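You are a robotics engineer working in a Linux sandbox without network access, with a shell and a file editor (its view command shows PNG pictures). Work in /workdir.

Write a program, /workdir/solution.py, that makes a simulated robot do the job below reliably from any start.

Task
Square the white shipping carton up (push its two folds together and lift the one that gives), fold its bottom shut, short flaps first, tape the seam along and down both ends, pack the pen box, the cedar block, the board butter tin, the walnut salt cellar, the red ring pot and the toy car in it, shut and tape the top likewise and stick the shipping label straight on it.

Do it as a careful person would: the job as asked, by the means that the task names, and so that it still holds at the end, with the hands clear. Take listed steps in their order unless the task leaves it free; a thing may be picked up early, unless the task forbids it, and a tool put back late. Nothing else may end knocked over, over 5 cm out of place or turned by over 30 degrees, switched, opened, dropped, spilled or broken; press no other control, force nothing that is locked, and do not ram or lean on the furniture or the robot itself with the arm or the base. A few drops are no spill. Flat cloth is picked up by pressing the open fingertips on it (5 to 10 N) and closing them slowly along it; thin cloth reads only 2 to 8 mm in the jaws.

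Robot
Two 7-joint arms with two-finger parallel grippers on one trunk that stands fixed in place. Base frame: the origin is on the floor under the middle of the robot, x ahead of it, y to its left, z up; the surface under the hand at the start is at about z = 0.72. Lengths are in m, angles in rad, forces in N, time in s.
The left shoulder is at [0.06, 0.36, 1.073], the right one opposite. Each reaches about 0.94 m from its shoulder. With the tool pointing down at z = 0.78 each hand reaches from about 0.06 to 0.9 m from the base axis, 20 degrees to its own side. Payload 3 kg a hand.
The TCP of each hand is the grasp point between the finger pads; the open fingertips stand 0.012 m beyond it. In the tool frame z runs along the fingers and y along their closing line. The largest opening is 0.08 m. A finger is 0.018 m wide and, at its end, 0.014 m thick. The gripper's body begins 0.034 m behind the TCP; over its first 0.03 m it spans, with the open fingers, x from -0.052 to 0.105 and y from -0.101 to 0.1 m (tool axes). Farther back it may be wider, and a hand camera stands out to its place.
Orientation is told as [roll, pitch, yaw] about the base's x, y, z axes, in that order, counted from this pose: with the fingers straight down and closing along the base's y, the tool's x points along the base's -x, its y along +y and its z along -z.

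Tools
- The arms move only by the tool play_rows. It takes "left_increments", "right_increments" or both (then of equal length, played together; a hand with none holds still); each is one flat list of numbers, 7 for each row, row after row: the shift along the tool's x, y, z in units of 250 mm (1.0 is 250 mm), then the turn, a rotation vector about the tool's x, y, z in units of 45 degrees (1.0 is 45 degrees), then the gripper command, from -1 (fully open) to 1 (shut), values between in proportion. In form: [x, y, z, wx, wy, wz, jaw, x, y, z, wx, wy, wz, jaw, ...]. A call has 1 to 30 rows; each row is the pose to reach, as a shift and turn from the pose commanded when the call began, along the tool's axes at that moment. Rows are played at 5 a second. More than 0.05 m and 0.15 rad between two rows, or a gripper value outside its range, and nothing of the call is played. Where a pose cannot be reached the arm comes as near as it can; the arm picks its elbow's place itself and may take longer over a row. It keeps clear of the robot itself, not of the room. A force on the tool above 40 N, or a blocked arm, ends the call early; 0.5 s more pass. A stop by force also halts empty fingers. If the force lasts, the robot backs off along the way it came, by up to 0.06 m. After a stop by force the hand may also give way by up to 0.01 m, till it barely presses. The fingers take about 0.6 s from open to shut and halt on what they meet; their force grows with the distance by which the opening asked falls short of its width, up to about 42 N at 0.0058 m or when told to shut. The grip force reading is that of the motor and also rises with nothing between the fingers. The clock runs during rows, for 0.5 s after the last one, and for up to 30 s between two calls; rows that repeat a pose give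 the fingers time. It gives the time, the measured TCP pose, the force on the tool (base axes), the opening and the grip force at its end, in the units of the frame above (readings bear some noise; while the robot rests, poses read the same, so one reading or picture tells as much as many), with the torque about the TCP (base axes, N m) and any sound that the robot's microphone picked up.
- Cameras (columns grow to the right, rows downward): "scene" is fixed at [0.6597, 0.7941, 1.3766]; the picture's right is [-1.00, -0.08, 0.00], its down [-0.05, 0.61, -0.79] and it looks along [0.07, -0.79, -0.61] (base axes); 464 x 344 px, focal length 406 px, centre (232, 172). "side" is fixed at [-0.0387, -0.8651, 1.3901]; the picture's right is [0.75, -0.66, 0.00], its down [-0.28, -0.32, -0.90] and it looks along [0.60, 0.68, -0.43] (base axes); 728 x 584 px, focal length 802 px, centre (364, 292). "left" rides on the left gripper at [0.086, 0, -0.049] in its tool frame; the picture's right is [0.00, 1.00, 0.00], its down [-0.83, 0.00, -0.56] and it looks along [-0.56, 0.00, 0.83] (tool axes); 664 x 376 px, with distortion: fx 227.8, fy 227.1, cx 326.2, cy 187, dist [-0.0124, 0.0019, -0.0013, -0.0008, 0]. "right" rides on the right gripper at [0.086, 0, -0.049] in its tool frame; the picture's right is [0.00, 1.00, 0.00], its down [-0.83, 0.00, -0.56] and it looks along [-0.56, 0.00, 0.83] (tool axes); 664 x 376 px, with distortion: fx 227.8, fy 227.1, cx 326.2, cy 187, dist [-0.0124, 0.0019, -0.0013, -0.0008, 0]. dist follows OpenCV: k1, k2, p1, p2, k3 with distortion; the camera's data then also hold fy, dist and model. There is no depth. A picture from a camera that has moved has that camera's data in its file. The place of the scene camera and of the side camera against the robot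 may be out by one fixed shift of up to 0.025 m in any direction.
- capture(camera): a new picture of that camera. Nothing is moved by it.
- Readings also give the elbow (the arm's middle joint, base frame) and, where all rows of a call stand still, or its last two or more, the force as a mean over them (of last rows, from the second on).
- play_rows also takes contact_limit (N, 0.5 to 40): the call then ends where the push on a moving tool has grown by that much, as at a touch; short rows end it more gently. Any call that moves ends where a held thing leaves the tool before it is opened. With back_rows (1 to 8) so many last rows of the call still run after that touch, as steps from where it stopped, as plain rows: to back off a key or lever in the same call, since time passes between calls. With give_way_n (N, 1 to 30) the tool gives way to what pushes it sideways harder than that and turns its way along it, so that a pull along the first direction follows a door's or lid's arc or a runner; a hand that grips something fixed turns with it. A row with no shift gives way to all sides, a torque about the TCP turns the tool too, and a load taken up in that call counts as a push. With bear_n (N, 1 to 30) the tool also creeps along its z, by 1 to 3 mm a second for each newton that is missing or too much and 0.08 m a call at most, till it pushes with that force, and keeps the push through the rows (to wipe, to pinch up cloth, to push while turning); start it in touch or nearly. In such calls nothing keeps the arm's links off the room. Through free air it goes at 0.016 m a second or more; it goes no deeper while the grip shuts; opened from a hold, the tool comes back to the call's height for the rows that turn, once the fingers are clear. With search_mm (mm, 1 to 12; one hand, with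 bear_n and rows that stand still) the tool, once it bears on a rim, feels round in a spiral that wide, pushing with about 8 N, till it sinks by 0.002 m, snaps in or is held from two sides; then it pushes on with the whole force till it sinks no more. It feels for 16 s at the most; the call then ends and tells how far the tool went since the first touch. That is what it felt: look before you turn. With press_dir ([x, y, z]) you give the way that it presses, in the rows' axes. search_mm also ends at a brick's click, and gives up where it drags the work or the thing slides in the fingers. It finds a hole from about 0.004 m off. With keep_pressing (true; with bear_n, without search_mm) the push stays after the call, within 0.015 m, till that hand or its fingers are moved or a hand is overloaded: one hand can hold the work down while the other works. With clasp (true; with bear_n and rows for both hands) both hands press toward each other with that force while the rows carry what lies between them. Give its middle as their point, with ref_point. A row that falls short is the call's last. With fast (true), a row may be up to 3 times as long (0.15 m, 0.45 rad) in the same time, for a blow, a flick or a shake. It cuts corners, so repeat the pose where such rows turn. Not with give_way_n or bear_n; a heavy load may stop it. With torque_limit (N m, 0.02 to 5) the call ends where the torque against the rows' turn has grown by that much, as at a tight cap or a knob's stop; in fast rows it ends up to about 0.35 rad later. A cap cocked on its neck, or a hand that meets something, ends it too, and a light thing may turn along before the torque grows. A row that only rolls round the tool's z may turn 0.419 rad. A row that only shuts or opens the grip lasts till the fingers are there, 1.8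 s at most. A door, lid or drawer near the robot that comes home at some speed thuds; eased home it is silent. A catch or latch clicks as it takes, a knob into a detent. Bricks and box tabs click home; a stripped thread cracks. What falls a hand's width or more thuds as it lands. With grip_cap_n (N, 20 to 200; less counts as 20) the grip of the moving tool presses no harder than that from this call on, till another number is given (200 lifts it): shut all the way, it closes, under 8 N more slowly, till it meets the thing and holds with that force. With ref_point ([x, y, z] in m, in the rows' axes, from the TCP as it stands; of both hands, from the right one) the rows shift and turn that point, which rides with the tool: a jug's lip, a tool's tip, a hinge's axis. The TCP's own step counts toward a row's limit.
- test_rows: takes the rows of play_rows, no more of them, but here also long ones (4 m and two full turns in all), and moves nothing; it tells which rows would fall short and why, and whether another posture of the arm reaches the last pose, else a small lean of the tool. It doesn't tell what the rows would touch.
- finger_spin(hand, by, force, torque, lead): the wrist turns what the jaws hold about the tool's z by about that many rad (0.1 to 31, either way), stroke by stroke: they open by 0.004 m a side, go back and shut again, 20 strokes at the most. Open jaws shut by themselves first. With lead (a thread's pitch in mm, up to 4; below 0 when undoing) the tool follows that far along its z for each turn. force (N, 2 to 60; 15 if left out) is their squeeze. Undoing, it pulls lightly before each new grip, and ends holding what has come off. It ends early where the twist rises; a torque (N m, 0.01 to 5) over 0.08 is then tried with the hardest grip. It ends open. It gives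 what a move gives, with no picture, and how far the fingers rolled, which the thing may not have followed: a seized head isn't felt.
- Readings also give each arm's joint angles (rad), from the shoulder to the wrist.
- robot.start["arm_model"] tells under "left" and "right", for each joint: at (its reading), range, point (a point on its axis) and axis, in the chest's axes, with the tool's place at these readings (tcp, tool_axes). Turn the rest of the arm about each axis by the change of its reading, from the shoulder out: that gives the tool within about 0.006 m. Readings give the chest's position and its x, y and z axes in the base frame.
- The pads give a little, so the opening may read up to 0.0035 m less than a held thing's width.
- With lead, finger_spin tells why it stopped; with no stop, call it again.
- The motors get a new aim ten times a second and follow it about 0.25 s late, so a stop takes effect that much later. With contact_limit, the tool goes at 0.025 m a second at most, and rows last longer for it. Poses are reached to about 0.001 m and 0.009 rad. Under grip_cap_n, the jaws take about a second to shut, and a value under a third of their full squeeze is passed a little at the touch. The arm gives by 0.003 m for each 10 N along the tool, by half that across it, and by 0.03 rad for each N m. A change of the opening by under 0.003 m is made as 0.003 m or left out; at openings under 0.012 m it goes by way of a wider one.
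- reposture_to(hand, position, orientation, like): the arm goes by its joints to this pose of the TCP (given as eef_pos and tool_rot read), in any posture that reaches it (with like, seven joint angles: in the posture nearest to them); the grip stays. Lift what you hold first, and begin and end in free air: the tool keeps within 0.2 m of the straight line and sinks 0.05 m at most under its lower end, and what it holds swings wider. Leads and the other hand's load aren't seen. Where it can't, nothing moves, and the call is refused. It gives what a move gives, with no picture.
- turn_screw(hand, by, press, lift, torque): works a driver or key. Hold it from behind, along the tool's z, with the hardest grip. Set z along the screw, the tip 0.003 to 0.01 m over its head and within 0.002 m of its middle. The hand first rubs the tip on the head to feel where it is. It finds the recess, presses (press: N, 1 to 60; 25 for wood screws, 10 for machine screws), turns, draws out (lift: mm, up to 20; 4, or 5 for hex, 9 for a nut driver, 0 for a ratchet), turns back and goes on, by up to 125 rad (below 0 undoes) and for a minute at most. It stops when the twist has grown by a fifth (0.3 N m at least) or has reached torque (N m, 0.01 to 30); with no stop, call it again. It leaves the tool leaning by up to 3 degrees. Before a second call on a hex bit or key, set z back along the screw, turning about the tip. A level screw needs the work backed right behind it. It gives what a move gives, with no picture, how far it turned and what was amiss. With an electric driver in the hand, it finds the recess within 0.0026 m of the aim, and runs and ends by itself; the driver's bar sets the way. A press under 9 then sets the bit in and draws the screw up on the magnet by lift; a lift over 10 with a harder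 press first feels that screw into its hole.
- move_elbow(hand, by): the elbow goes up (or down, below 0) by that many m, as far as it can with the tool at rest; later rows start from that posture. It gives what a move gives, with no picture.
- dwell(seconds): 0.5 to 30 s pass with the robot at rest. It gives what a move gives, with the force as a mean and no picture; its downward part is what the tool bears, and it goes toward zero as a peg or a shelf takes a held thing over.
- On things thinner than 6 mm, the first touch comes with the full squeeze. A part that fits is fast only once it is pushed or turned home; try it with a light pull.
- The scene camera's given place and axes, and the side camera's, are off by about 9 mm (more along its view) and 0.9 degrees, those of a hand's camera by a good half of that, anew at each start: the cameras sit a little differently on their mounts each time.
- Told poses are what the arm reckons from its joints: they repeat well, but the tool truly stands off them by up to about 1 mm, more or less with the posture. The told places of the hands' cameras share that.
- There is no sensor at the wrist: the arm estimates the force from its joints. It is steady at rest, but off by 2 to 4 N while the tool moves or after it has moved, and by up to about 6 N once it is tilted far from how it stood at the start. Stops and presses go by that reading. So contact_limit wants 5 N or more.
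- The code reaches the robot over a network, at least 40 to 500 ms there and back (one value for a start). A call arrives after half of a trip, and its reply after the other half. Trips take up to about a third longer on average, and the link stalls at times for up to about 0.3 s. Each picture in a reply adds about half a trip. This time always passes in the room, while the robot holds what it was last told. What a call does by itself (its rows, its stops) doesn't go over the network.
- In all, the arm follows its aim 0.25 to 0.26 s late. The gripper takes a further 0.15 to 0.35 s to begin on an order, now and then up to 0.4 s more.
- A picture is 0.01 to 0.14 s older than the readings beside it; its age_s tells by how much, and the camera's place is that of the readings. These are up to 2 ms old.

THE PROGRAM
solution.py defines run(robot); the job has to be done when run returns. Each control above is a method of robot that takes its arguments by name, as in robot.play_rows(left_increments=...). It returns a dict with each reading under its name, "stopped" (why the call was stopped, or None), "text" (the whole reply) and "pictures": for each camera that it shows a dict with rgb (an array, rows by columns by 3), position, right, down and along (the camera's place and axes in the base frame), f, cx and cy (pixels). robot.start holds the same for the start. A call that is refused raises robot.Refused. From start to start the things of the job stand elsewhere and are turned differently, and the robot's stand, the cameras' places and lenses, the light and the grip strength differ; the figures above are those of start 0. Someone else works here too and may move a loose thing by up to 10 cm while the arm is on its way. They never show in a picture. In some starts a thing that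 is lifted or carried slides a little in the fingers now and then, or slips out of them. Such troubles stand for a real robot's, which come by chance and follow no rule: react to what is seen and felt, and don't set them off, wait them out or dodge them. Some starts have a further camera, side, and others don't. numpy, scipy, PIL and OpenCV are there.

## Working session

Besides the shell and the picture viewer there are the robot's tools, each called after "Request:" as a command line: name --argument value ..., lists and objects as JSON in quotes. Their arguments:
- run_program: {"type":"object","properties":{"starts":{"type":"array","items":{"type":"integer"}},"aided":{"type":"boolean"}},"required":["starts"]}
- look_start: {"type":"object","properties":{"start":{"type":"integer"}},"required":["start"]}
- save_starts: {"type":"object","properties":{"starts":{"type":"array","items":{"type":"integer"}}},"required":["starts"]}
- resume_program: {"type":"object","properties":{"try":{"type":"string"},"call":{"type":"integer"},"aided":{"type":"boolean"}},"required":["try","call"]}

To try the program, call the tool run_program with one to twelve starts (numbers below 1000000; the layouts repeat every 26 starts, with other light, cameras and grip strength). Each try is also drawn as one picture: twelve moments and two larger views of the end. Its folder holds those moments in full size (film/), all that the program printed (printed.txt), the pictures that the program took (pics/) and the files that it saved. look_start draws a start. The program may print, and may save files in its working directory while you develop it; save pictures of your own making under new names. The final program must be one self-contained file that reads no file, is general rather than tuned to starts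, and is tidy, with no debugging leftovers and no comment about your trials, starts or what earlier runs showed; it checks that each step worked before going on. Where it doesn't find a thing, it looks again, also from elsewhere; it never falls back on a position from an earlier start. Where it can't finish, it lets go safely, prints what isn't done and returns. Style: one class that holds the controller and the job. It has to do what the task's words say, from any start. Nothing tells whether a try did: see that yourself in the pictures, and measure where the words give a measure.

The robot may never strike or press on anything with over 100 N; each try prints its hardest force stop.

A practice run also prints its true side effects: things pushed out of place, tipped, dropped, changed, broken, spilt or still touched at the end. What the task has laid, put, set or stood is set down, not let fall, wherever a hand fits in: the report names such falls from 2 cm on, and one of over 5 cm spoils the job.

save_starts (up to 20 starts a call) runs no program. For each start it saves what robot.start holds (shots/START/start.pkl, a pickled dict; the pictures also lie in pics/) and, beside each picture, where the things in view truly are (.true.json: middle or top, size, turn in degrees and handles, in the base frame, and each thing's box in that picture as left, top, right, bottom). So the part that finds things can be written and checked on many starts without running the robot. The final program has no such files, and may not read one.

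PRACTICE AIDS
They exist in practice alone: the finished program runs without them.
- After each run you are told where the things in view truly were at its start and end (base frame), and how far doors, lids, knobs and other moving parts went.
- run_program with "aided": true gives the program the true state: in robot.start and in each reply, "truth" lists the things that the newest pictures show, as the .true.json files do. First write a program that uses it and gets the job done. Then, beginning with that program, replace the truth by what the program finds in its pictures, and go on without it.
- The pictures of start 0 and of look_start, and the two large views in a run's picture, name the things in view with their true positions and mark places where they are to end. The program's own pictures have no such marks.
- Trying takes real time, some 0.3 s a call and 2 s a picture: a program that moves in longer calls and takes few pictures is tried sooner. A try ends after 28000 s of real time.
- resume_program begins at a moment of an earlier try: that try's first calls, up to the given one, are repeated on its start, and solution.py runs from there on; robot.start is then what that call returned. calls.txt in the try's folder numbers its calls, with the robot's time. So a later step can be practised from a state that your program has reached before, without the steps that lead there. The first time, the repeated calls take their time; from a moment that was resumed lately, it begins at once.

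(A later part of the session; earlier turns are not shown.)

```bash
cd /workdir && cat src/aid.py dev/fake.py dev/kin.py dev/vis.py dev/tapeviews.py; cat exp/t5.py
```

```text
import pickle, base64, time, builtins
LOG = open("log.txt", "w")


def print(*a, show=False):
    builtins.print(*a, file=LOG, flush=True)
    if show: builtins.print(*a)


class Dev(CartonPacker):
    calls = 0

    def call(self, control, **a):
        self.calls += 1
        r = super().call(control, **a)
        heard = [l for l in r["text"].splitlines() if l.startswith("heard")]
        if heard: print("     ", self.calls, heard)
        return r

    def play(self, rows, **o):
        stop = super().play(rows, **o)
        if stop:
            print("   STOP", self.calls, stop[:130], {h: self.readings[h + "_joint angles"] for h in rows} if "short" in stop else "")
            if "fell short" in stop:
                a = {}
                for h in rows:
                    D = np.linalg.inv(self.aimed[h]) @ rows[h][-1][0]
                    a[h + "_increments"] = [float(v) for v in (*(D[:3, 3] / .25), *(Rotation.from_matrix(D[:3, :3]).as_rotvec() * 4 / math.pi), 0)]
                print("   TEST", self.call("test_rows", **a)["text"][:600])
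        return stop

    def things(self):
        return {t["name"].replace("white shipping carton", "C"): t for t in self.readings.get("truth", [])}

    def say(self, tag=""):
        s = f"[{self.calls} {self.readings['time_s']:.0f}s] {tag}"
        for h in HANDS[:1 if self.step == "pack" else 2]:
            d, a = apart(self.aimed[h], self.pose(h))
            s += f" | {h[0]} {np.round(self.pose(h)[:3,3],3).tolist()} e{d*1000:.1f} F{np.round(self.force(h)).astype(int).tolist()} g{self.gap(h):.4f}"
        print(s.replace(", ", ","))

    def truth(self, *keys):
        out = []
        for n, t in self.things().items():
            if "now" in t:
                if abs(t["now"]) > 1.5 and abs(t["now"] - 90) > 1.5: out.append(f"{''.join(w[0] for w in n.split()[1:]) if 'flap' in n else n[2:4]+'W'}={t['now']:.0f}")
            elif n in GOODS and n in keys and hasattr(self, "box"):
                out.append(f"{n.split()[-1]} {(apply(np.linalg.inv(self.box), t['centre']) if t['centre'][1] < .05 else np.array(t['centre'])).round(3).tolist()} y{t.get('yaw')} t{t.get('tilt')}")
            elif (n == "C" and self.step != "pack") or any(k in n for k in keys):
                out.append(f"{n} {t.get('centre')} y{t.get('yaw')} t{t.get('tilt')}")
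        print("      T:", "; ".join(sorted(out)))

    def st(self, tag="", *keys, cam="scene"):
        self.say(tag)
        if self.step in WATCH: self.call("capture", camera=cam); self.truth(*keys)

    def true_box(self, T):
        t = T["C"]; yaw = heading(self.box) + wrap(t["yaw"] - heading(self.box), 180)
        shear = [T[n]["now"] if "back" not in n else 180 - T[n]["now"] for n in ("C right wall", "C left wall", "C back wall") if n in T]
        c = np.array(t["centre"]); v = turn(Z, yaw) @ Y
        if "C back wall" in T: m = (c + T["C back wall"]["centre"]) / 2
        else: m = c + v * 0.087 * np.sign(v @ (self.box[:3, 3] - c))
        box = on_table(m[0], m[1], yaw); flaps = {k: 0.0 for k in ((1, 0), (-1, 0), (0, 1), (0, -1))}
        for n, f in T.items():
            if "flap" in n and f["pivot"][2] > TABLE + self.deck - 0.02:
                p = apply(np.linalg.inv(box), f["pivot"])
                flaps[(int(np.sign(p[0])), 0) if abs(p[0]) > abs(p[1]) else (0, int(np.sign(p[1])))] = f["now"]
        return box, flaps

    def capture(self, hand):
        reply = self.call("capture", camera=hand)
        r = self.make_view(hand, reply["pictures"][hand])
        self.shots = getattr(self, "shots", 0) + 1
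        pickle.dump(dict(view=SimpleNamespace(**{**r.__dict__, "tones": None, "clear": None}), truth=reply.get("truth"), step=getattr(self, "step", None), call=self.calls,
                         state={k: getattr(self, k, None) for k in ("box", "deck", "flaps", "tube", "shear")},
                         tool={h: self.pose(h) for h in HANDS}), open(f"view_{self.calls:03d}_{hand}.pkl", "wb"))
        self._seen = {**getattr(self, "_seen", {}), **self.things()}
        return r

    def calibrate(self):
        super().calibrate()
        print("   flat", self.tube[:2, 3].round(4), round(heading(self.tube), 1), round(self.shear, 1))
        for h in HANDS: print("   cal", h, (self.correction[h][:3, 3] * 1000).round(1), np.degrees(Rotation.from_matrix(self.correction[h][:3, :3]).as_rotvec()).round(2))

    def survey(self):
        self.rise(*HANDS, height=1.0)
        self.travel(left=frame([0.66, 0.23, 0.98], DOWN), right=frame([0.70, -0.42, 1.0], DOWN)); self.look(*HANDS)
        self.travel(left=frame([0.80, 0.23, 0.86], turn(Z, 90) @ DOWN), right=self.viewpoint([0.9, -0.3, 0.79], 180, 45, 0.25)); self.look(*HANDS)
        self.travel(left=frame([0.70, 0.23, 0.86], turn(Z, -90) @ DOWN), right=frame([0.74, -0.46, 0.9], DOWN)); self.look(*HANDS)

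    STEPS = ["calibrate", "survey"] if False else CartonPacker.STEPS

    def gs(self, tag):
        d, a = apart(self.aimed["right"], self.pose("right"))
        E = np.linalg.inv(self.box); A, P = E @ self.aimed["right"], E @ self.pose("right")
        w = Rotation.from_matrix(P[:3, :3] @ A[:3, :3].T).as_rotvec(degrees=True)
        print("   gun", tag, (self.force("right") @ self.box[:3, :3]).round(1), "Ty", round(float(self.readings["right_wrist_torque"] @ self.box[:3, 1]), 2), f"gap {self.gap('right'):.4f} G{self.readings['right_grip_force']:.0f} e", ((P - A)[:3, 3] * 1000).round(1), w.round(1))

    def dbg(self, name, score, T):
        t = self._seen.get("red tape gun" if name == "tape gun" else name)
        print("   spot", name, round(float(score), 2), T[:2, 3].round(4), round(heading(T), 1), t and (t["centre"][:2], t["yaw"]))

    def dbg2(self, q, share):
        print("   fit", q[:2].round(4), q[2:].round(1).tolist(), round(float(share), 2))

    def look(self, *hands):
        self._seen = {}
        return super().look(*hands)

    def see_box(self, views):
        super().see_box(views)
        if "C" in self._seen:
            box, flaps = self.true_box(self._seen); print("   true", box[:2, 3].round(4), round(heading(box)), [flaps[f] for f in FLAPS])


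def run(robot):
    job = Dev.__new__(Dev) if STATE else Dev(robot)
    job.robot, job.readings = robot, dict(robot.start)
    steps = list(job.STEPS)
    if STATE:
        state = pickle.loads(base64.b64decode(STATE))
        job.__dict__.update(state)
        steps = steps[steps.index(FIRST):]
        exec(CODE, {**globals(), 'job': job, 'self': job})
        if ONLY: return
    t0 = time.time()
    for name in steps:
        state = {k: v for k, v in job.__dict__.items() if k not in ("robot", "readings") and not k.startswith("_")}
        state["calls"] = job.calls
        pickle.dump(state, open(f"state_{name}.pkl", "wb"))
        print(f"== {name} call={job.calls} t={job.readings['time_s']:.0f} real={time.time()-t0:.0f}")
        job.step = name.split('-')[0]
        try:
            getattr(job, name.split("-")[0].rstrip("2"))(*[n for n in GOODS if name.endswith("-" + n.split()[-1])])
        except Trouble as e:
            import traceback
            print("TROUBLE", e, [f"{f.name}:{f.lineno}" for f in traceback.extract_tb(e.__traceback__)][1:], name, job.calls, show=True); job.st("trouble")
            for cam in ("scene", *HANDS): job.call("capture", camera=cam); job.truth("gun", "label", *GOODS)
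            break
        if name == LAST:
            nxt = steps[steps.index(name) + 1] if name != steps[-1] else "end"
            state = {k: v for k, v in job.__dict__.items() if k not in ("robot", "readings") and not k.startswith("_")}
            state["calls"] = job.calls
            pickle.dump(state, open(f"state_{nxt}.pkl", "wb"))
            print(f"== stop before {nxt} call={job.calls}"); break
    print(f"== end call={job.calls} t={job.readings['time_s']:.0f} real={time.time()-t0:.0f}", show=True)
"""kinematic dry run of solution steps: python3 dev/fake.py [steps..]"""
import sys, glob, numpy as np, math
sys.path.insert(0, '/workdir/dev')
import kin
src = "".join(open(f).read() for f in sorted(glob.glob("/workdir/src/p[0-8]*.py")))
M = {}; exec(compile(src, "job", "exec"), M); globals().update({k: v for k, v in M.items() if not k.startswith("__")})
class Fake(CartonPacker):
    def __init__(s):
        s.q = {h: kin.ARM[h].at.copy() for h in HANDS}; s.T = {h: kin.ARM[h].fk(s.q[h]) for h in HANDS}
        s.aimed = dict(s.T); s.opening = {h: .08 for h in HANDS}; s.sounds = []; s.correction = {h: np.eye(4) for h in HANDS}; s.bad = 0; s.verbose = False
        s.tube = on_table(.74, -.035, 0); s.shear = 2; s.flaps = {k: 0. for k in ((1, 0), (-1, 0), (0, 1), (0, -1))}
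    def pose(s, h): return s.aimed[h]
    def force(s, h): return np.zeros(3)
    def gap(s, h): return max(s.opening[h], .022)
    def where(s):
        import traceback
        return [f"{f.name}:{f.lineno}" for f in traceback.extract_stack() if f.filename == "job" and f.name not in ("attempt", "move", "travel")]
    def play(s, rows, **o):
        for h, path in rows.items():
            A = kin.ARM[h]; worst = 0; mm = 9
            for T, g in path:
                s.q[h], (d, a) = A.ik(T, s.q[h], it=30); w = d + .1 * a
                m = min((s.q[h] - A.lo).min(), (A.hi - s.q[h]).min())
                if w > worst: worst, wq, wp = w, s.q[h].round(2), T[:3, 3].round(3)
                if m < mm: mm, mq = m, s.q[h].round(2)
                s.aimed[h], s.opening[h] = T, g
            if worst > .002:
                s.bad += 1
                if s.verbose is not None: print("SHORT", h, round(worst, 3), wp, wq, s.where())
            elif s.verbose and (mm < .1 or mq[3] < .6): print("tight", h, mq, s.where())
    def reposture(s, h, T, p):
        s.q[h], (d, a) = kin.ARM[h].ik(T, POSTURES[p][h]); s.aimed[h] = T
        if d + .1 * a > .002: print("REPOSTURE SHORT", h, d, a, s.where())
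    def capture(s, h): return None
    def st(s, *a, **k): pass
    gs = say = dbg = st
    label = (.924, -.32, -90)
    def spot(s, v, name, *a): return (1, on_table(*s.label)) if 'label' in name else (1, raised(on_table(*s.goods[name]), .015))
    goods = {'pen box': (.929, .218, -93), 'cedar block': (.759, .184, -97), 'board butter tin': (.85, .271, -94), 'walnut salt cellar': (.844, .177, -94), 'red ring pot': (.765, .278, -94), 'toy car': (.687, .233, -90)}
    def draw_nearer(s, g, n): super().draw_nearer(g, n); s.goods = {**s.goods, n: (.8, *s.goods[n][1:])}
    def fit_mounts(s, v): return [1]*8
    def find_flat(s): s.tube = getattr(s, "tube", on_table(.74, -.035, 0)); s.shear = getattr(s, "shear", 2)
    def see_box(s, *a): pass
    see_tube = see_box
    def find_gun(s): s.gun = on_table(.737, -.467, 0)
if __name__ == "__main__":
    f = Fake(); f.verbose = True
    for n in sys.argv[1:] or f.STEPS:
        print("==", n); getattr(f, n.split("-")[0].rstrip("2"))(*[g for g in GOODS if n.endswith("-" + g.split()[-1])])
import pickle, numpy as np, math
from scipy.spatial.transform import Rotation as Rot
from base import *
S=pickle.load(open('/workdir/shots/9/start.pkl','rb'))
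AM=S['arm_model']; CH=np.array([0,0,1.073])
def rod(a,t):
    K=np.array([[0,-a[2],a[1]],[a[2],0,-a[0]],[-a[1],a[0],0]])
    return np.eye(3)+math.sin(t)*K+(1-math.cos(t))*K@K
class Arm:
    def __init__(s,h):
        m=AM[h]; s.h=h
        s.at=np.array(m['at']); s.lo,s.hi=np.array(m['range']).T
        s.pt=np.array(m['point'])+CH; s.ax=np.array([unit(a) for a in m['axis']])
        s.T0=frame(np.array(m['tcp'])+CH,Rot.from_matrix(np.array(m['tool_axes']).T).as_matrix())
    def fk(s,q,full=False):
        R=np.eye(3); p=np.zeros(3); P=[];A=[]
        for i in range(7):
            P.append(R@s.pt[i]+p); A.append(R@s.ax[i])
            Ri=rod(s.ax[i],q[i]-s.at[i]); p=p+R@(s.pt[i]-Ri@s.pt[i]); R=R@Ri
        T=frame(p,R)@s.T0
        return (T,np.array(P),np.array(A)) if full else T
    def ik(s,T,q=None,it=150,margin=0.03):
        q=np.array(s.at if q is None else q,float)
        for k in range(it):
            F,P,A=s.fk(q,True)
            e=np.r_[T[:3,3]-F[:3,3],0.3*Rot.from_matrix(T[:3,:3]@F[:3,:3].T).as_rotvec()]
            if np.linalg.norm(e)<3e-4 and k>8: break
            J=np.vstack([np.cross(A,F[:3,3]-P).T,0.3*A.T])
            Ji=J.T@np.linalg.inv(J@J.T+1e-3*np.eye(6)*min(1,np.linalg.norm(e)*10+0.01))
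            mid=(s.lo+s.hi)/2; u=(q-mid)/((s.hi-s.lo)/2)
            d=Ji@e+(np.eye(7)-Ji@J)@(-0.15*u**5)*(k<it*0.6)
            d*=min(1,0.25/np.abs(d).max())
            q=np.clip(q+d,s.lo+margin,s.hi-margin)
        F=s.fk(q); return q,apart(F,T)
    def best(s,T,n=12,seed=0):
        r=np.random.default_rng(seed); out=[]
        for k in range(n):
            q,(d,a)=s.ik(T,s.at if k==0 else np.clip(s.at+r.normal(0,0.9,7),s.lo,s.hi))
            if d<0.002 and a<0.02: out.append((min((q-s.lo).min(),(s.hi-q).min()),q))
        return sorted(out,key=lambda x:np.linalg.norm(x[1]-s.at))
    def track(s,Ts,q=None):
        q=np.array(s.at if q is None else q); A=s.fk(q); res=[]
        for T in Ts:
            d,a=apart(A,T); n=max(1,math.ceil(max(d/0.05,a/0.2))); worst=0
            for i in range(n):
                q,(d,a)=s.ik(blend(A,T,(i+1)/n),q,it=40); worst=max(worst,d+0.1*a)
            res.append((q.copy(),worst)); A=T
        return res
L,R_=Arm('left'),Arm('right'); ARM={'left':L,'right':R_}
if __name__=='__main__':
    print(R_.fk([-0.147, 0.74, -0.12, 1.344, 0.035, 1.255, -0.262]).round(3))
    head=np.array([0.62+0.032,-0.25+0.176,0.95])
    for T in [cam_pose(head+[-0.015,0.02,0.13],head+[-0.01,0,0],-Y),cam_pose(head+[-0.015,0.08,0.10],head+[-0.01,0,0],Y),cam_pose(head+[-0.015,0.08,0.10],head+[-0.01,0,0],-Y)]:
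        print(T.round(2), L.track([T]))
import sys, glob, pickle, numpy as np, cv2, math, time
src = "".join(open(f).read() for f in sorted(glob.glob("/workdir/src/p[0-8]*.py")))
M = {}; exec(compile(src, "job", "exec"), M); globals().update({k: v for k, v in M.items() if not k.startswith("__")})
np.set_printoptions(suppress=True, precision=4, linewidth=170)
def rundir(r): return glob.glob(f"/workdir/runs/{r}*")[0] if isinstance(r, str) else glob.glob(f"/workdir/runs/{r:03d}_*")[0]
def loadrun(r):
    d = rundir(r); out = [pickle.load(open(f, "rb")) for f in sorted(glob.glob(d + "/**/view_*.pkl", recursive=True))]
    st = max(glob.glob(d + "/**/state_*.pkl", recursive=True), key=lambda f: pickle.load(open(f, "rb"))["calls"])
    job = CartonPacker.__new__(CartonPacker); job.__dict__.update(pickle.load(open(st, "rb")))
    for o in out:
        o["view"].pose = o["view"].told @ job.correction[o["view"].hand]
        r_, g_, b_ = np.log(o["view"].rgb.astype(np.float32) + 12).transpose(2, 0, 1); o["view"].tones = np.dstack([(r_ + g_ + b_) / 3, r_ - g_, g_ - b_])
        o["view"].slopes = {}; o["view"].clear = job.clear_part(o["view"].K, o["view"].rgb.shape[:2])
        o["T"] = {t["name"].replace("white shipping carton", "C"): t for t in o["truth"] or []}
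    return job, out
def pj(v, P):
    Q = (np.asarray(P, float) - v.pose[:3, 3]) @ v.pose[:3, :3]
    return (Q / Q[..., 2:]) @ v.K.T[:, :2]
def show(ims, w=2, f="/workdir/v/m.png"):
    H = max(i.shape[0] for i in ims); W = max(i.shape[1] for i in ims)
    ims = [np.pad(i if i.ndim == 3 else np.dstack([i] * 3), ((0, H - i.shape[0]), (0, W - i.shape[1]), (0, 0))) for i in ims]
    while len(ims) % w: ims.append(ims[0] * 0)
    cv2.imwrite(f, np.clip(np.vstack([np.hstack(ims[i:i + w]) for i in range(0, len(ims), w)]), 0, 255).astype(np.uint8)[..., ::-1])
def ortho(v, z, x0, x1, y0, y1, res):
    xs, ys = np.meshgrid(np.arange(x1, x0, -res), np.arange(y1, y0, -res), indexing="ij")
    uv = pj(v, np.dstack([xs, ys, xs * 0 + z])).astype(np.float32)
    return cv2.remap(v.rgb, uv[..., 0], uv[..., 1], cv2.INTER_CUBIC), (lambda P: np.stack([(y1 - np.asarray(P)[..., 1]) / res, (x1 - np.asarray(P)[..., 0]) / res], -1))
def poly(im, uv, col=(0, 255, 0), closed=True):
    cv2.polylines(im, [np.round(np.asarray(uv) * 16).astype(np.int32)], closed, col, 1, cv2.LINE_AA, 4)
def outline(t, top=True):
    c = np.array(t["centre"]); a, b, h = t["size"]; R = turn(Z, t["yaw"])
    if abs(a - b) < 1e-4: P = np.array([[cos(k), sin(k), 0] for k in range(0, 360, 10)]) * a / 2
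    else: P = np.array([[1, 1, 0], [1, -1, 0], [-1, -1, 0], [-1, 1, 0]]) * [a / 2, b / 2, 0]
    return c + P @ R.T + Z * h / 2 * (1 if top else -1)
def draw(job, v, outline, p, scale=1, snap=True):
    im = cv2.resize((v.rgb * (0.6 + 0.4 * v.clear[..., None]) * 1.3).clip(0, 255).astype(np.uint8), None, fx=scale, fy=scale, interpolation=cv2.INTER_CUBIC)
    e = job.snap(v, outline, p, 2); uv = job.project(v, outline(p, v.pose[:3, 3])[0][e[0]]); m = job.misses(v, outline, p, e)
    for q, w, d in zip(uv, e[3], m):
        cv2.circle(im, tuple(np.round(((q + .5) * scale - .5) * 16).astype(int).tolist()), 16, (0, 255, 0) if w > .4 and abs(d) < w else (255, 0, 0), -1, cv2.LINE_AA, 4)
    return im
from vis import *
def rect(v, box, deck, face, res=0.0008):
    # rectified wall / top
    if face == "top":
        a, b = np.meshgrid(np.arange(-0.05, 0.05, res), np.arange(0.14, -0.14, -res)); P = np.dstack([b, a, a * 0 + deck + .002])
    else:
        a, b = np.meshgrid(np.arange(-0.05, 0.05, res), np.arange(0.02, -0.11, -res)); P = np.dstack([a * 0 + face * 0.1237, a, b + deck])
    uv = pj(v, apply(box, P)).astype(np.float32)
    return cv2.remap(v.rgb, uv[..., 0], uv[..., 1], cv2.INTER_CUBIC)
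if __name__ == "__main__":
    ims = []
    for s in sys.argv[2:]:
        job, out = loadrun(f"{sys.argv[1]}_start{s}")
        ins = [o for o in out if o["step"].startswith("inspect")]
        for k, o in enumerate(ins):
            nxt = next(p for p in out if p["call"] > o["call"] + 8 and p["step"] != o["step"]) 
            box = o["state"]["box"]
            ims.append((rect(o["view"], box, o["state"]["deck"], 1 if k % 2 == 0 else -1) * 1.6).clip(0, 255))
    show(ims, 8)
def run(*st, **o):
    self.move(right=[self.at_roller(*s) for s in st], **o); self.gs(tuple(round(float(v),4) for v in st[-1]))
self.find_gun()
K = DOWN @ turn(Y, -17)
first = self.gun @ frame([0, 0, 0.029], K)
grasp = self.gun @ frame([0.008, 0, 0.029], K)
self.travel(right=[(raised(first, 0.25), 0.06), raised(first, 0.06)])
self.move(right=first, pace=0.012)
self.grip("right", 0.027)
self.move(right=grasp, pace=0.002)
self.grip("right", 0, grip_cap_n=200)
self.move(right=raised(grasp, 0.02), pace=0.004)
self.move(right=raised(grasp, 0.25), pace=0.025)
self.gun_rest = grasp
self.roller = frame(R=turn(Y, 17)) @ frame([-0.171, -0.0335, 0])
tab = -0.047
self.move(right=[self.gun_aloft(), self.at_roller(0.15, 0.04, 84), self.at_roller(0.147, tab, 95)], twist=6)
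self.gs("pre")
run((0.119, tab, 95), pace=0.004)
for h in (-0.035, -0.02, -0.006): run((0.117, h, 95), pace=0.004)
run((0.128, 0.0, 94), (0.132, 0.01, 90), (0.124, 0.018, 85), (0.111, 0.018, 80), pace=0.004, twist=3)
run((0.11, 0.0105, 80), pace=0.003, twist=3)
run((0.05, 0.0105, 80), pace=0.005)
aside = self.on_deck([0, 0.068, 0.0095], turn(X, -40) @ aim(-Z, Y))
v = self.box[:3, 1]
self.move(left=raised(self.aimed["left"], 0.03), pace=0.01)
self.move(left=[(shifted(self.aimed["left"], 0.1 * v + 0.03 * Z), 0.06), shifted(aside, 0.06 * v + 0.04 * Z), raised(aside, 0.02)])
self.move(left=aside, pace=0.005)
run((-0.112, 0.0105, 70), pace=0.008)
run((-0.118, 0.017, 60), (-0.133, 0.013, 40), (-0.142, 0.002, 22), (-0.142, -0.008, 20), pace=0.004, twist=4.5)
steady = self.on_deck([0.035, 0.058, 0.0085], turn(X, -10) @ aim(-Z, Y))
self.move(left=[raised(aside, 0.015), raised(steady, 0.015)], pace=0.015)
self.move(left=steady, pace=0.005); self.say("steady")
for s in ((-0.134, -0.009, 20), (-0.131, -0.009, 20), (-0.129, -0.009, 20), (-0.129, -0.03, 20), (-0.129, tab, 20)):
    run(s, pace=0.004, twist=4.5)
for lean in (26, 30, 34, 38, 42, 46, 50, 54): run((-0.129 + (lean - 20) * 0.00015, tab, lean), twist=3)
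self.say("steady")
run((-0.17, tab, 52), pace=0.005)
self.return_gun()
self.inspect()
self.view_box()
```

View /workdir/start0/pics/000_scene.png

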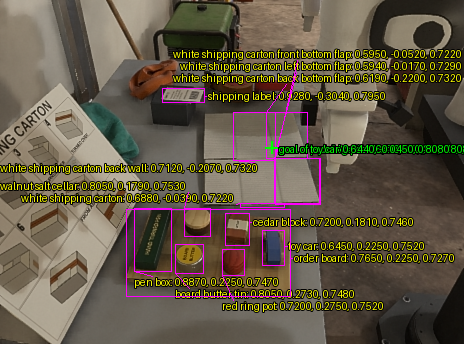

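```bash
cd /workdir && ls runs | tail -22 && cat runs/062*/log.txt runs/062*/*/log.txt 2>/dev/null | head -60; ls runs/057_start0 runs/057_start0/* | head -40; cat runs/057_start5/printed.txt | head -20
```

```text
050_start1
051_start1
052_start1
053_start1
054_start1
055_start1
056_start1
057_start0
057_start10
057_start2
057_start3
057_start4
057_start5
057_start6
057_start7
057_start8
057_start9
058_start4
059_start4
060_start4
061_start4
062_start4
   spot tape gun 0.94 [ 0.7657 -0.4853] -9.2 None
   gun pre [-0.8  1.2 -2.5] Ty 0.21 gap 0.0221 G22 e [-0.9 -0.2 -1. ] [ 0.3 -0.2  0.1]
      122 ['heard: rip']
   gun (0.119, -0.047, 95.0) [ 7.7  1.8 -2.6] Ty -0.72 gap 0.0228 G22 e [ 2.2 -1.5  0.5] [ 0.1 -1.7 -0.3]
   gun (0.117, -0.035, 95.0) [ 5.9  0.2 -4.4] Ty -0.65 gap 0.0231 G22 e [ 1.5 -1.2 -0.2] [-0.1 -1.7 -0.1]
      124 ['heard: rip']
   gun (0.117, -0.02, 95.0) [ 3.7  1.3 -3.8] Ty -0.7 gap 0.0231 G22 e [ 1.9 -1.3  0.2] [-0.1 -1.5 -0.1]
      125 ['heard: rip']
   gun (0.117, -0.006, 95.0) [ 4.8  0.  -3.6] Ty -0.55 gap 0.0231 G22 e [ 2.1 -1.  -0.4] [-0.  -1.4 -0.1]
   gun (0.111, 0.018, 80.0) [-0.4  0.2 -1.9] Ty 0.26 gap 0.0221 G22 e [-0.6 -0.7 -0.4] [-0.1  0.2 -0.1]
      127 ['heard: rip']
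   gun (0.11, 0.0105, 80.0) [-0.1  0.7  9.4] Ty 0.3 gap 0.0221 G22 e [ 0.1 -0.6  5. ] [ 0.1  0.  -0.1]
      128 ['heard: rip, rip']
   gun (0.05, 0.0105, 80.0) [2.6 0.5 6.1] Ty 0.09 gap 0.0221 G22 e [ 0.4 -0.1  4.9] [ 0.2 -0.3 -0.1]
      132 ['heard: rip, rip, rip, rip']
   gun (-0.112, 0.0105, 70.0) [2.4 0.7 8.7] Ty -0.02 gap 0.0221 G22 e [ 0.2 -0.4  4.5] [ 0.1 -0.7  0.2]
   gun (-0.142, -0.008, 20.0) [-0.2  0.5 -1.2] Ty 0.5 gap 0.0221 G22 e [ 0.  -0.  -0.4] [-0.  0. -0.]
[136 285s] steady | l [0.724,-0.031,0.922] e6.2 F[-1,0,10] g0.0601 | r [0.392,-0.026,0.988] e0.6 F[1,1,-1] g0.0221
      137 ['heard: rip']
   gun (-0.134, -0.009, 20.0) [-4.6  1.5 -0.7] Ty 0.84 gap 0.0221 G22 e [-2.1 -0.  -0.3] [-0.2  0.8  0.2]
   gun (-0.131, -0.009, 20.0) [-6.3  1.  -0.7] Ty 0.96 gap 0.0224 G22 e [-2.3  0.2 -0.7] [-0.2  0.9  0.2]
      139 ['heard: rip']
   gun (-0.129, -0.009, 20.0) [-5.8  1.7 -0.5] Ty 0.96 gap 0.0224 G22 e [-2.4 -0.3 -1. ] [-0.1  1.   0.2]
      140 ['heard: rip']
   gun (-0.129, -0.03, 20.0) [-4.7  0.9  0.1] Ty 1.0 gap 0.0224 G22 e [-2.2 -0.1 -0.9] [-0.1  0.8  0.2]
   gun (-0.129, -0.047, 20.0) [-4.9  1.6 -1.1] Ty 0.8 gap 0.0228 G22 e [-2.3  0.3 -1. ] [-0.1  0.8  0.2]
   gun (-0.1281, -0.047, 26.0) [-2.8  1.2 -3.2] Ty 1.04 gap 0.0228 G22 e [-1.5 -0.6 -0.8] [-0.3  0.7  0.3]
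   gun (-0.1275, -0.047, 30.0) [-2.8 -0.3 -2. ] Ty 0.78 gap 0.0228 G22 e [-1.4  0.2 -0.2] [-0.   0.5 -0. ]
   gun (-0.1269, -0.047, 34.0) [-3.9 -0.7 -2.9] Ty 0.77 gap 0.0228 G22 e [-1.  -0.1 -0.5] [-0.1  0.6 -0. ]
   gun (-0.1263, -0.047, 38.0) [-2.2  1.5 -3.5] Ty 0.75 gap 0.0231 G21 e [-0.5 -0.5 -0.1] [-0.1  0.6  0.1]
   gun (-0.1257, -0.047, 42.0) [-3.1 -0.5 -3.9] Ty 0.7 gap 0.0231 G22 e [-0.3  0.4 -0.4] [-0.1  0.6  0.1]
      147 ['heard: snap']
   gun (-0.1251, -0.047, 46.0) [-4.2 -0.1 -2.5] Ty 0.58 gap 0.0231 G22 e [-1.  -0.2 -0.4] [-0.1  0.6 -0.1]
   gun (-0.1245, -0.047, 50.0) [-3.2  1.6 -2.9] Ty 0.79 gap 0.0234 G22 e [-1.1 -0.9  0.1] [-0.1  0.7  0.2]
   gun (-0.1239, -0.047, 54.0) [-7.8 -1.5  1.6] Ty 0.69 gap 0.0238 G22 e [-2.1  0.2  1.5] [0.1 0.6 0.2]
[149 300s] steady | l [0.724,-0.031,0.922] e6.2 F[2,-1,10] g0.0597 | r [0.482,-0.043,1.02] e2.6 F[-8,0,2] g0.0238
   gun (-0.17, -0.047, 52.0) [ 0.6  0.9 -1.3] Ty 0.36 gap 0.0238 G22 e [-0.5 -0.6 -0.2] [-0.   0.2  0.1]
   STOP 151 stopped in row 6 (left hand): the arm was blocked (hand on something outside); the commanded pose is now the measured one 
runs/057_start0/calls.txt
runs/057_start0/film.png
runs/057_start0/log.txt
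runs/057_start0/printed.txt
runs/057_start0/solution.py
runs/057_start0/state_break_creases.pkl
runs/057_start0/state_calibrate.pkl
runs/057_start0/state_fold_long_flaps.pkl
runs/057_start0/state_fold_short_flaps.pkl
runs/057_start0/state_inspect.pkl
runs/057_start0/state_pack-block.pkl
runs/057_start0/state_pack-box.pkl
runs/057_start0/state_pack-car.pkl
runs/057_start0/state_pack-cellar.pkl
runs/057_start0/state_pack-pot.pkl
runs/057_start0/state_pack-tin.pkl
runs/057_start0/state_push_folds.pkl
runs/057_start0/state_return_gun.pkl
runs/057_start0/state_run_tape.pkl
runs/057_start0/state_stand_up.pkl
runs/057_start0/state_straddle.pkl
runs/057_start0/state_take_gun.pkl
runs/057_start0/state_turn_box.pkl
runs/057_start0/state_turn_over.pkl
runs/057_start0/view_004_left.pkl
runs/057_start0/view_005_right.pkl
runs/057_start0/view_008_left.pkl
runs/057_start0/view_009_right.pkl
runs/057_start0/view_012_left.pkl
runs/057_start0/view_013_right.pkl
runs/057_start0/view_016_left.pkl
runs/057_start0/view_017_right.pkl
runs/057_start0/view_020_left.pkl
runs/057_start0/view_021_right.pkl
runs/057_start0/view_034_left.pkl
runs/057_start0/view_043_left.pkl
runs/057_start0/view_060_left.pkl
runs/057_start0/view_061_right.pkl
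runs/057_start0/view_076_left.pkl
runs/057_start0/view_077_right.pkl
== end call=536 t=1062 real=1332
```

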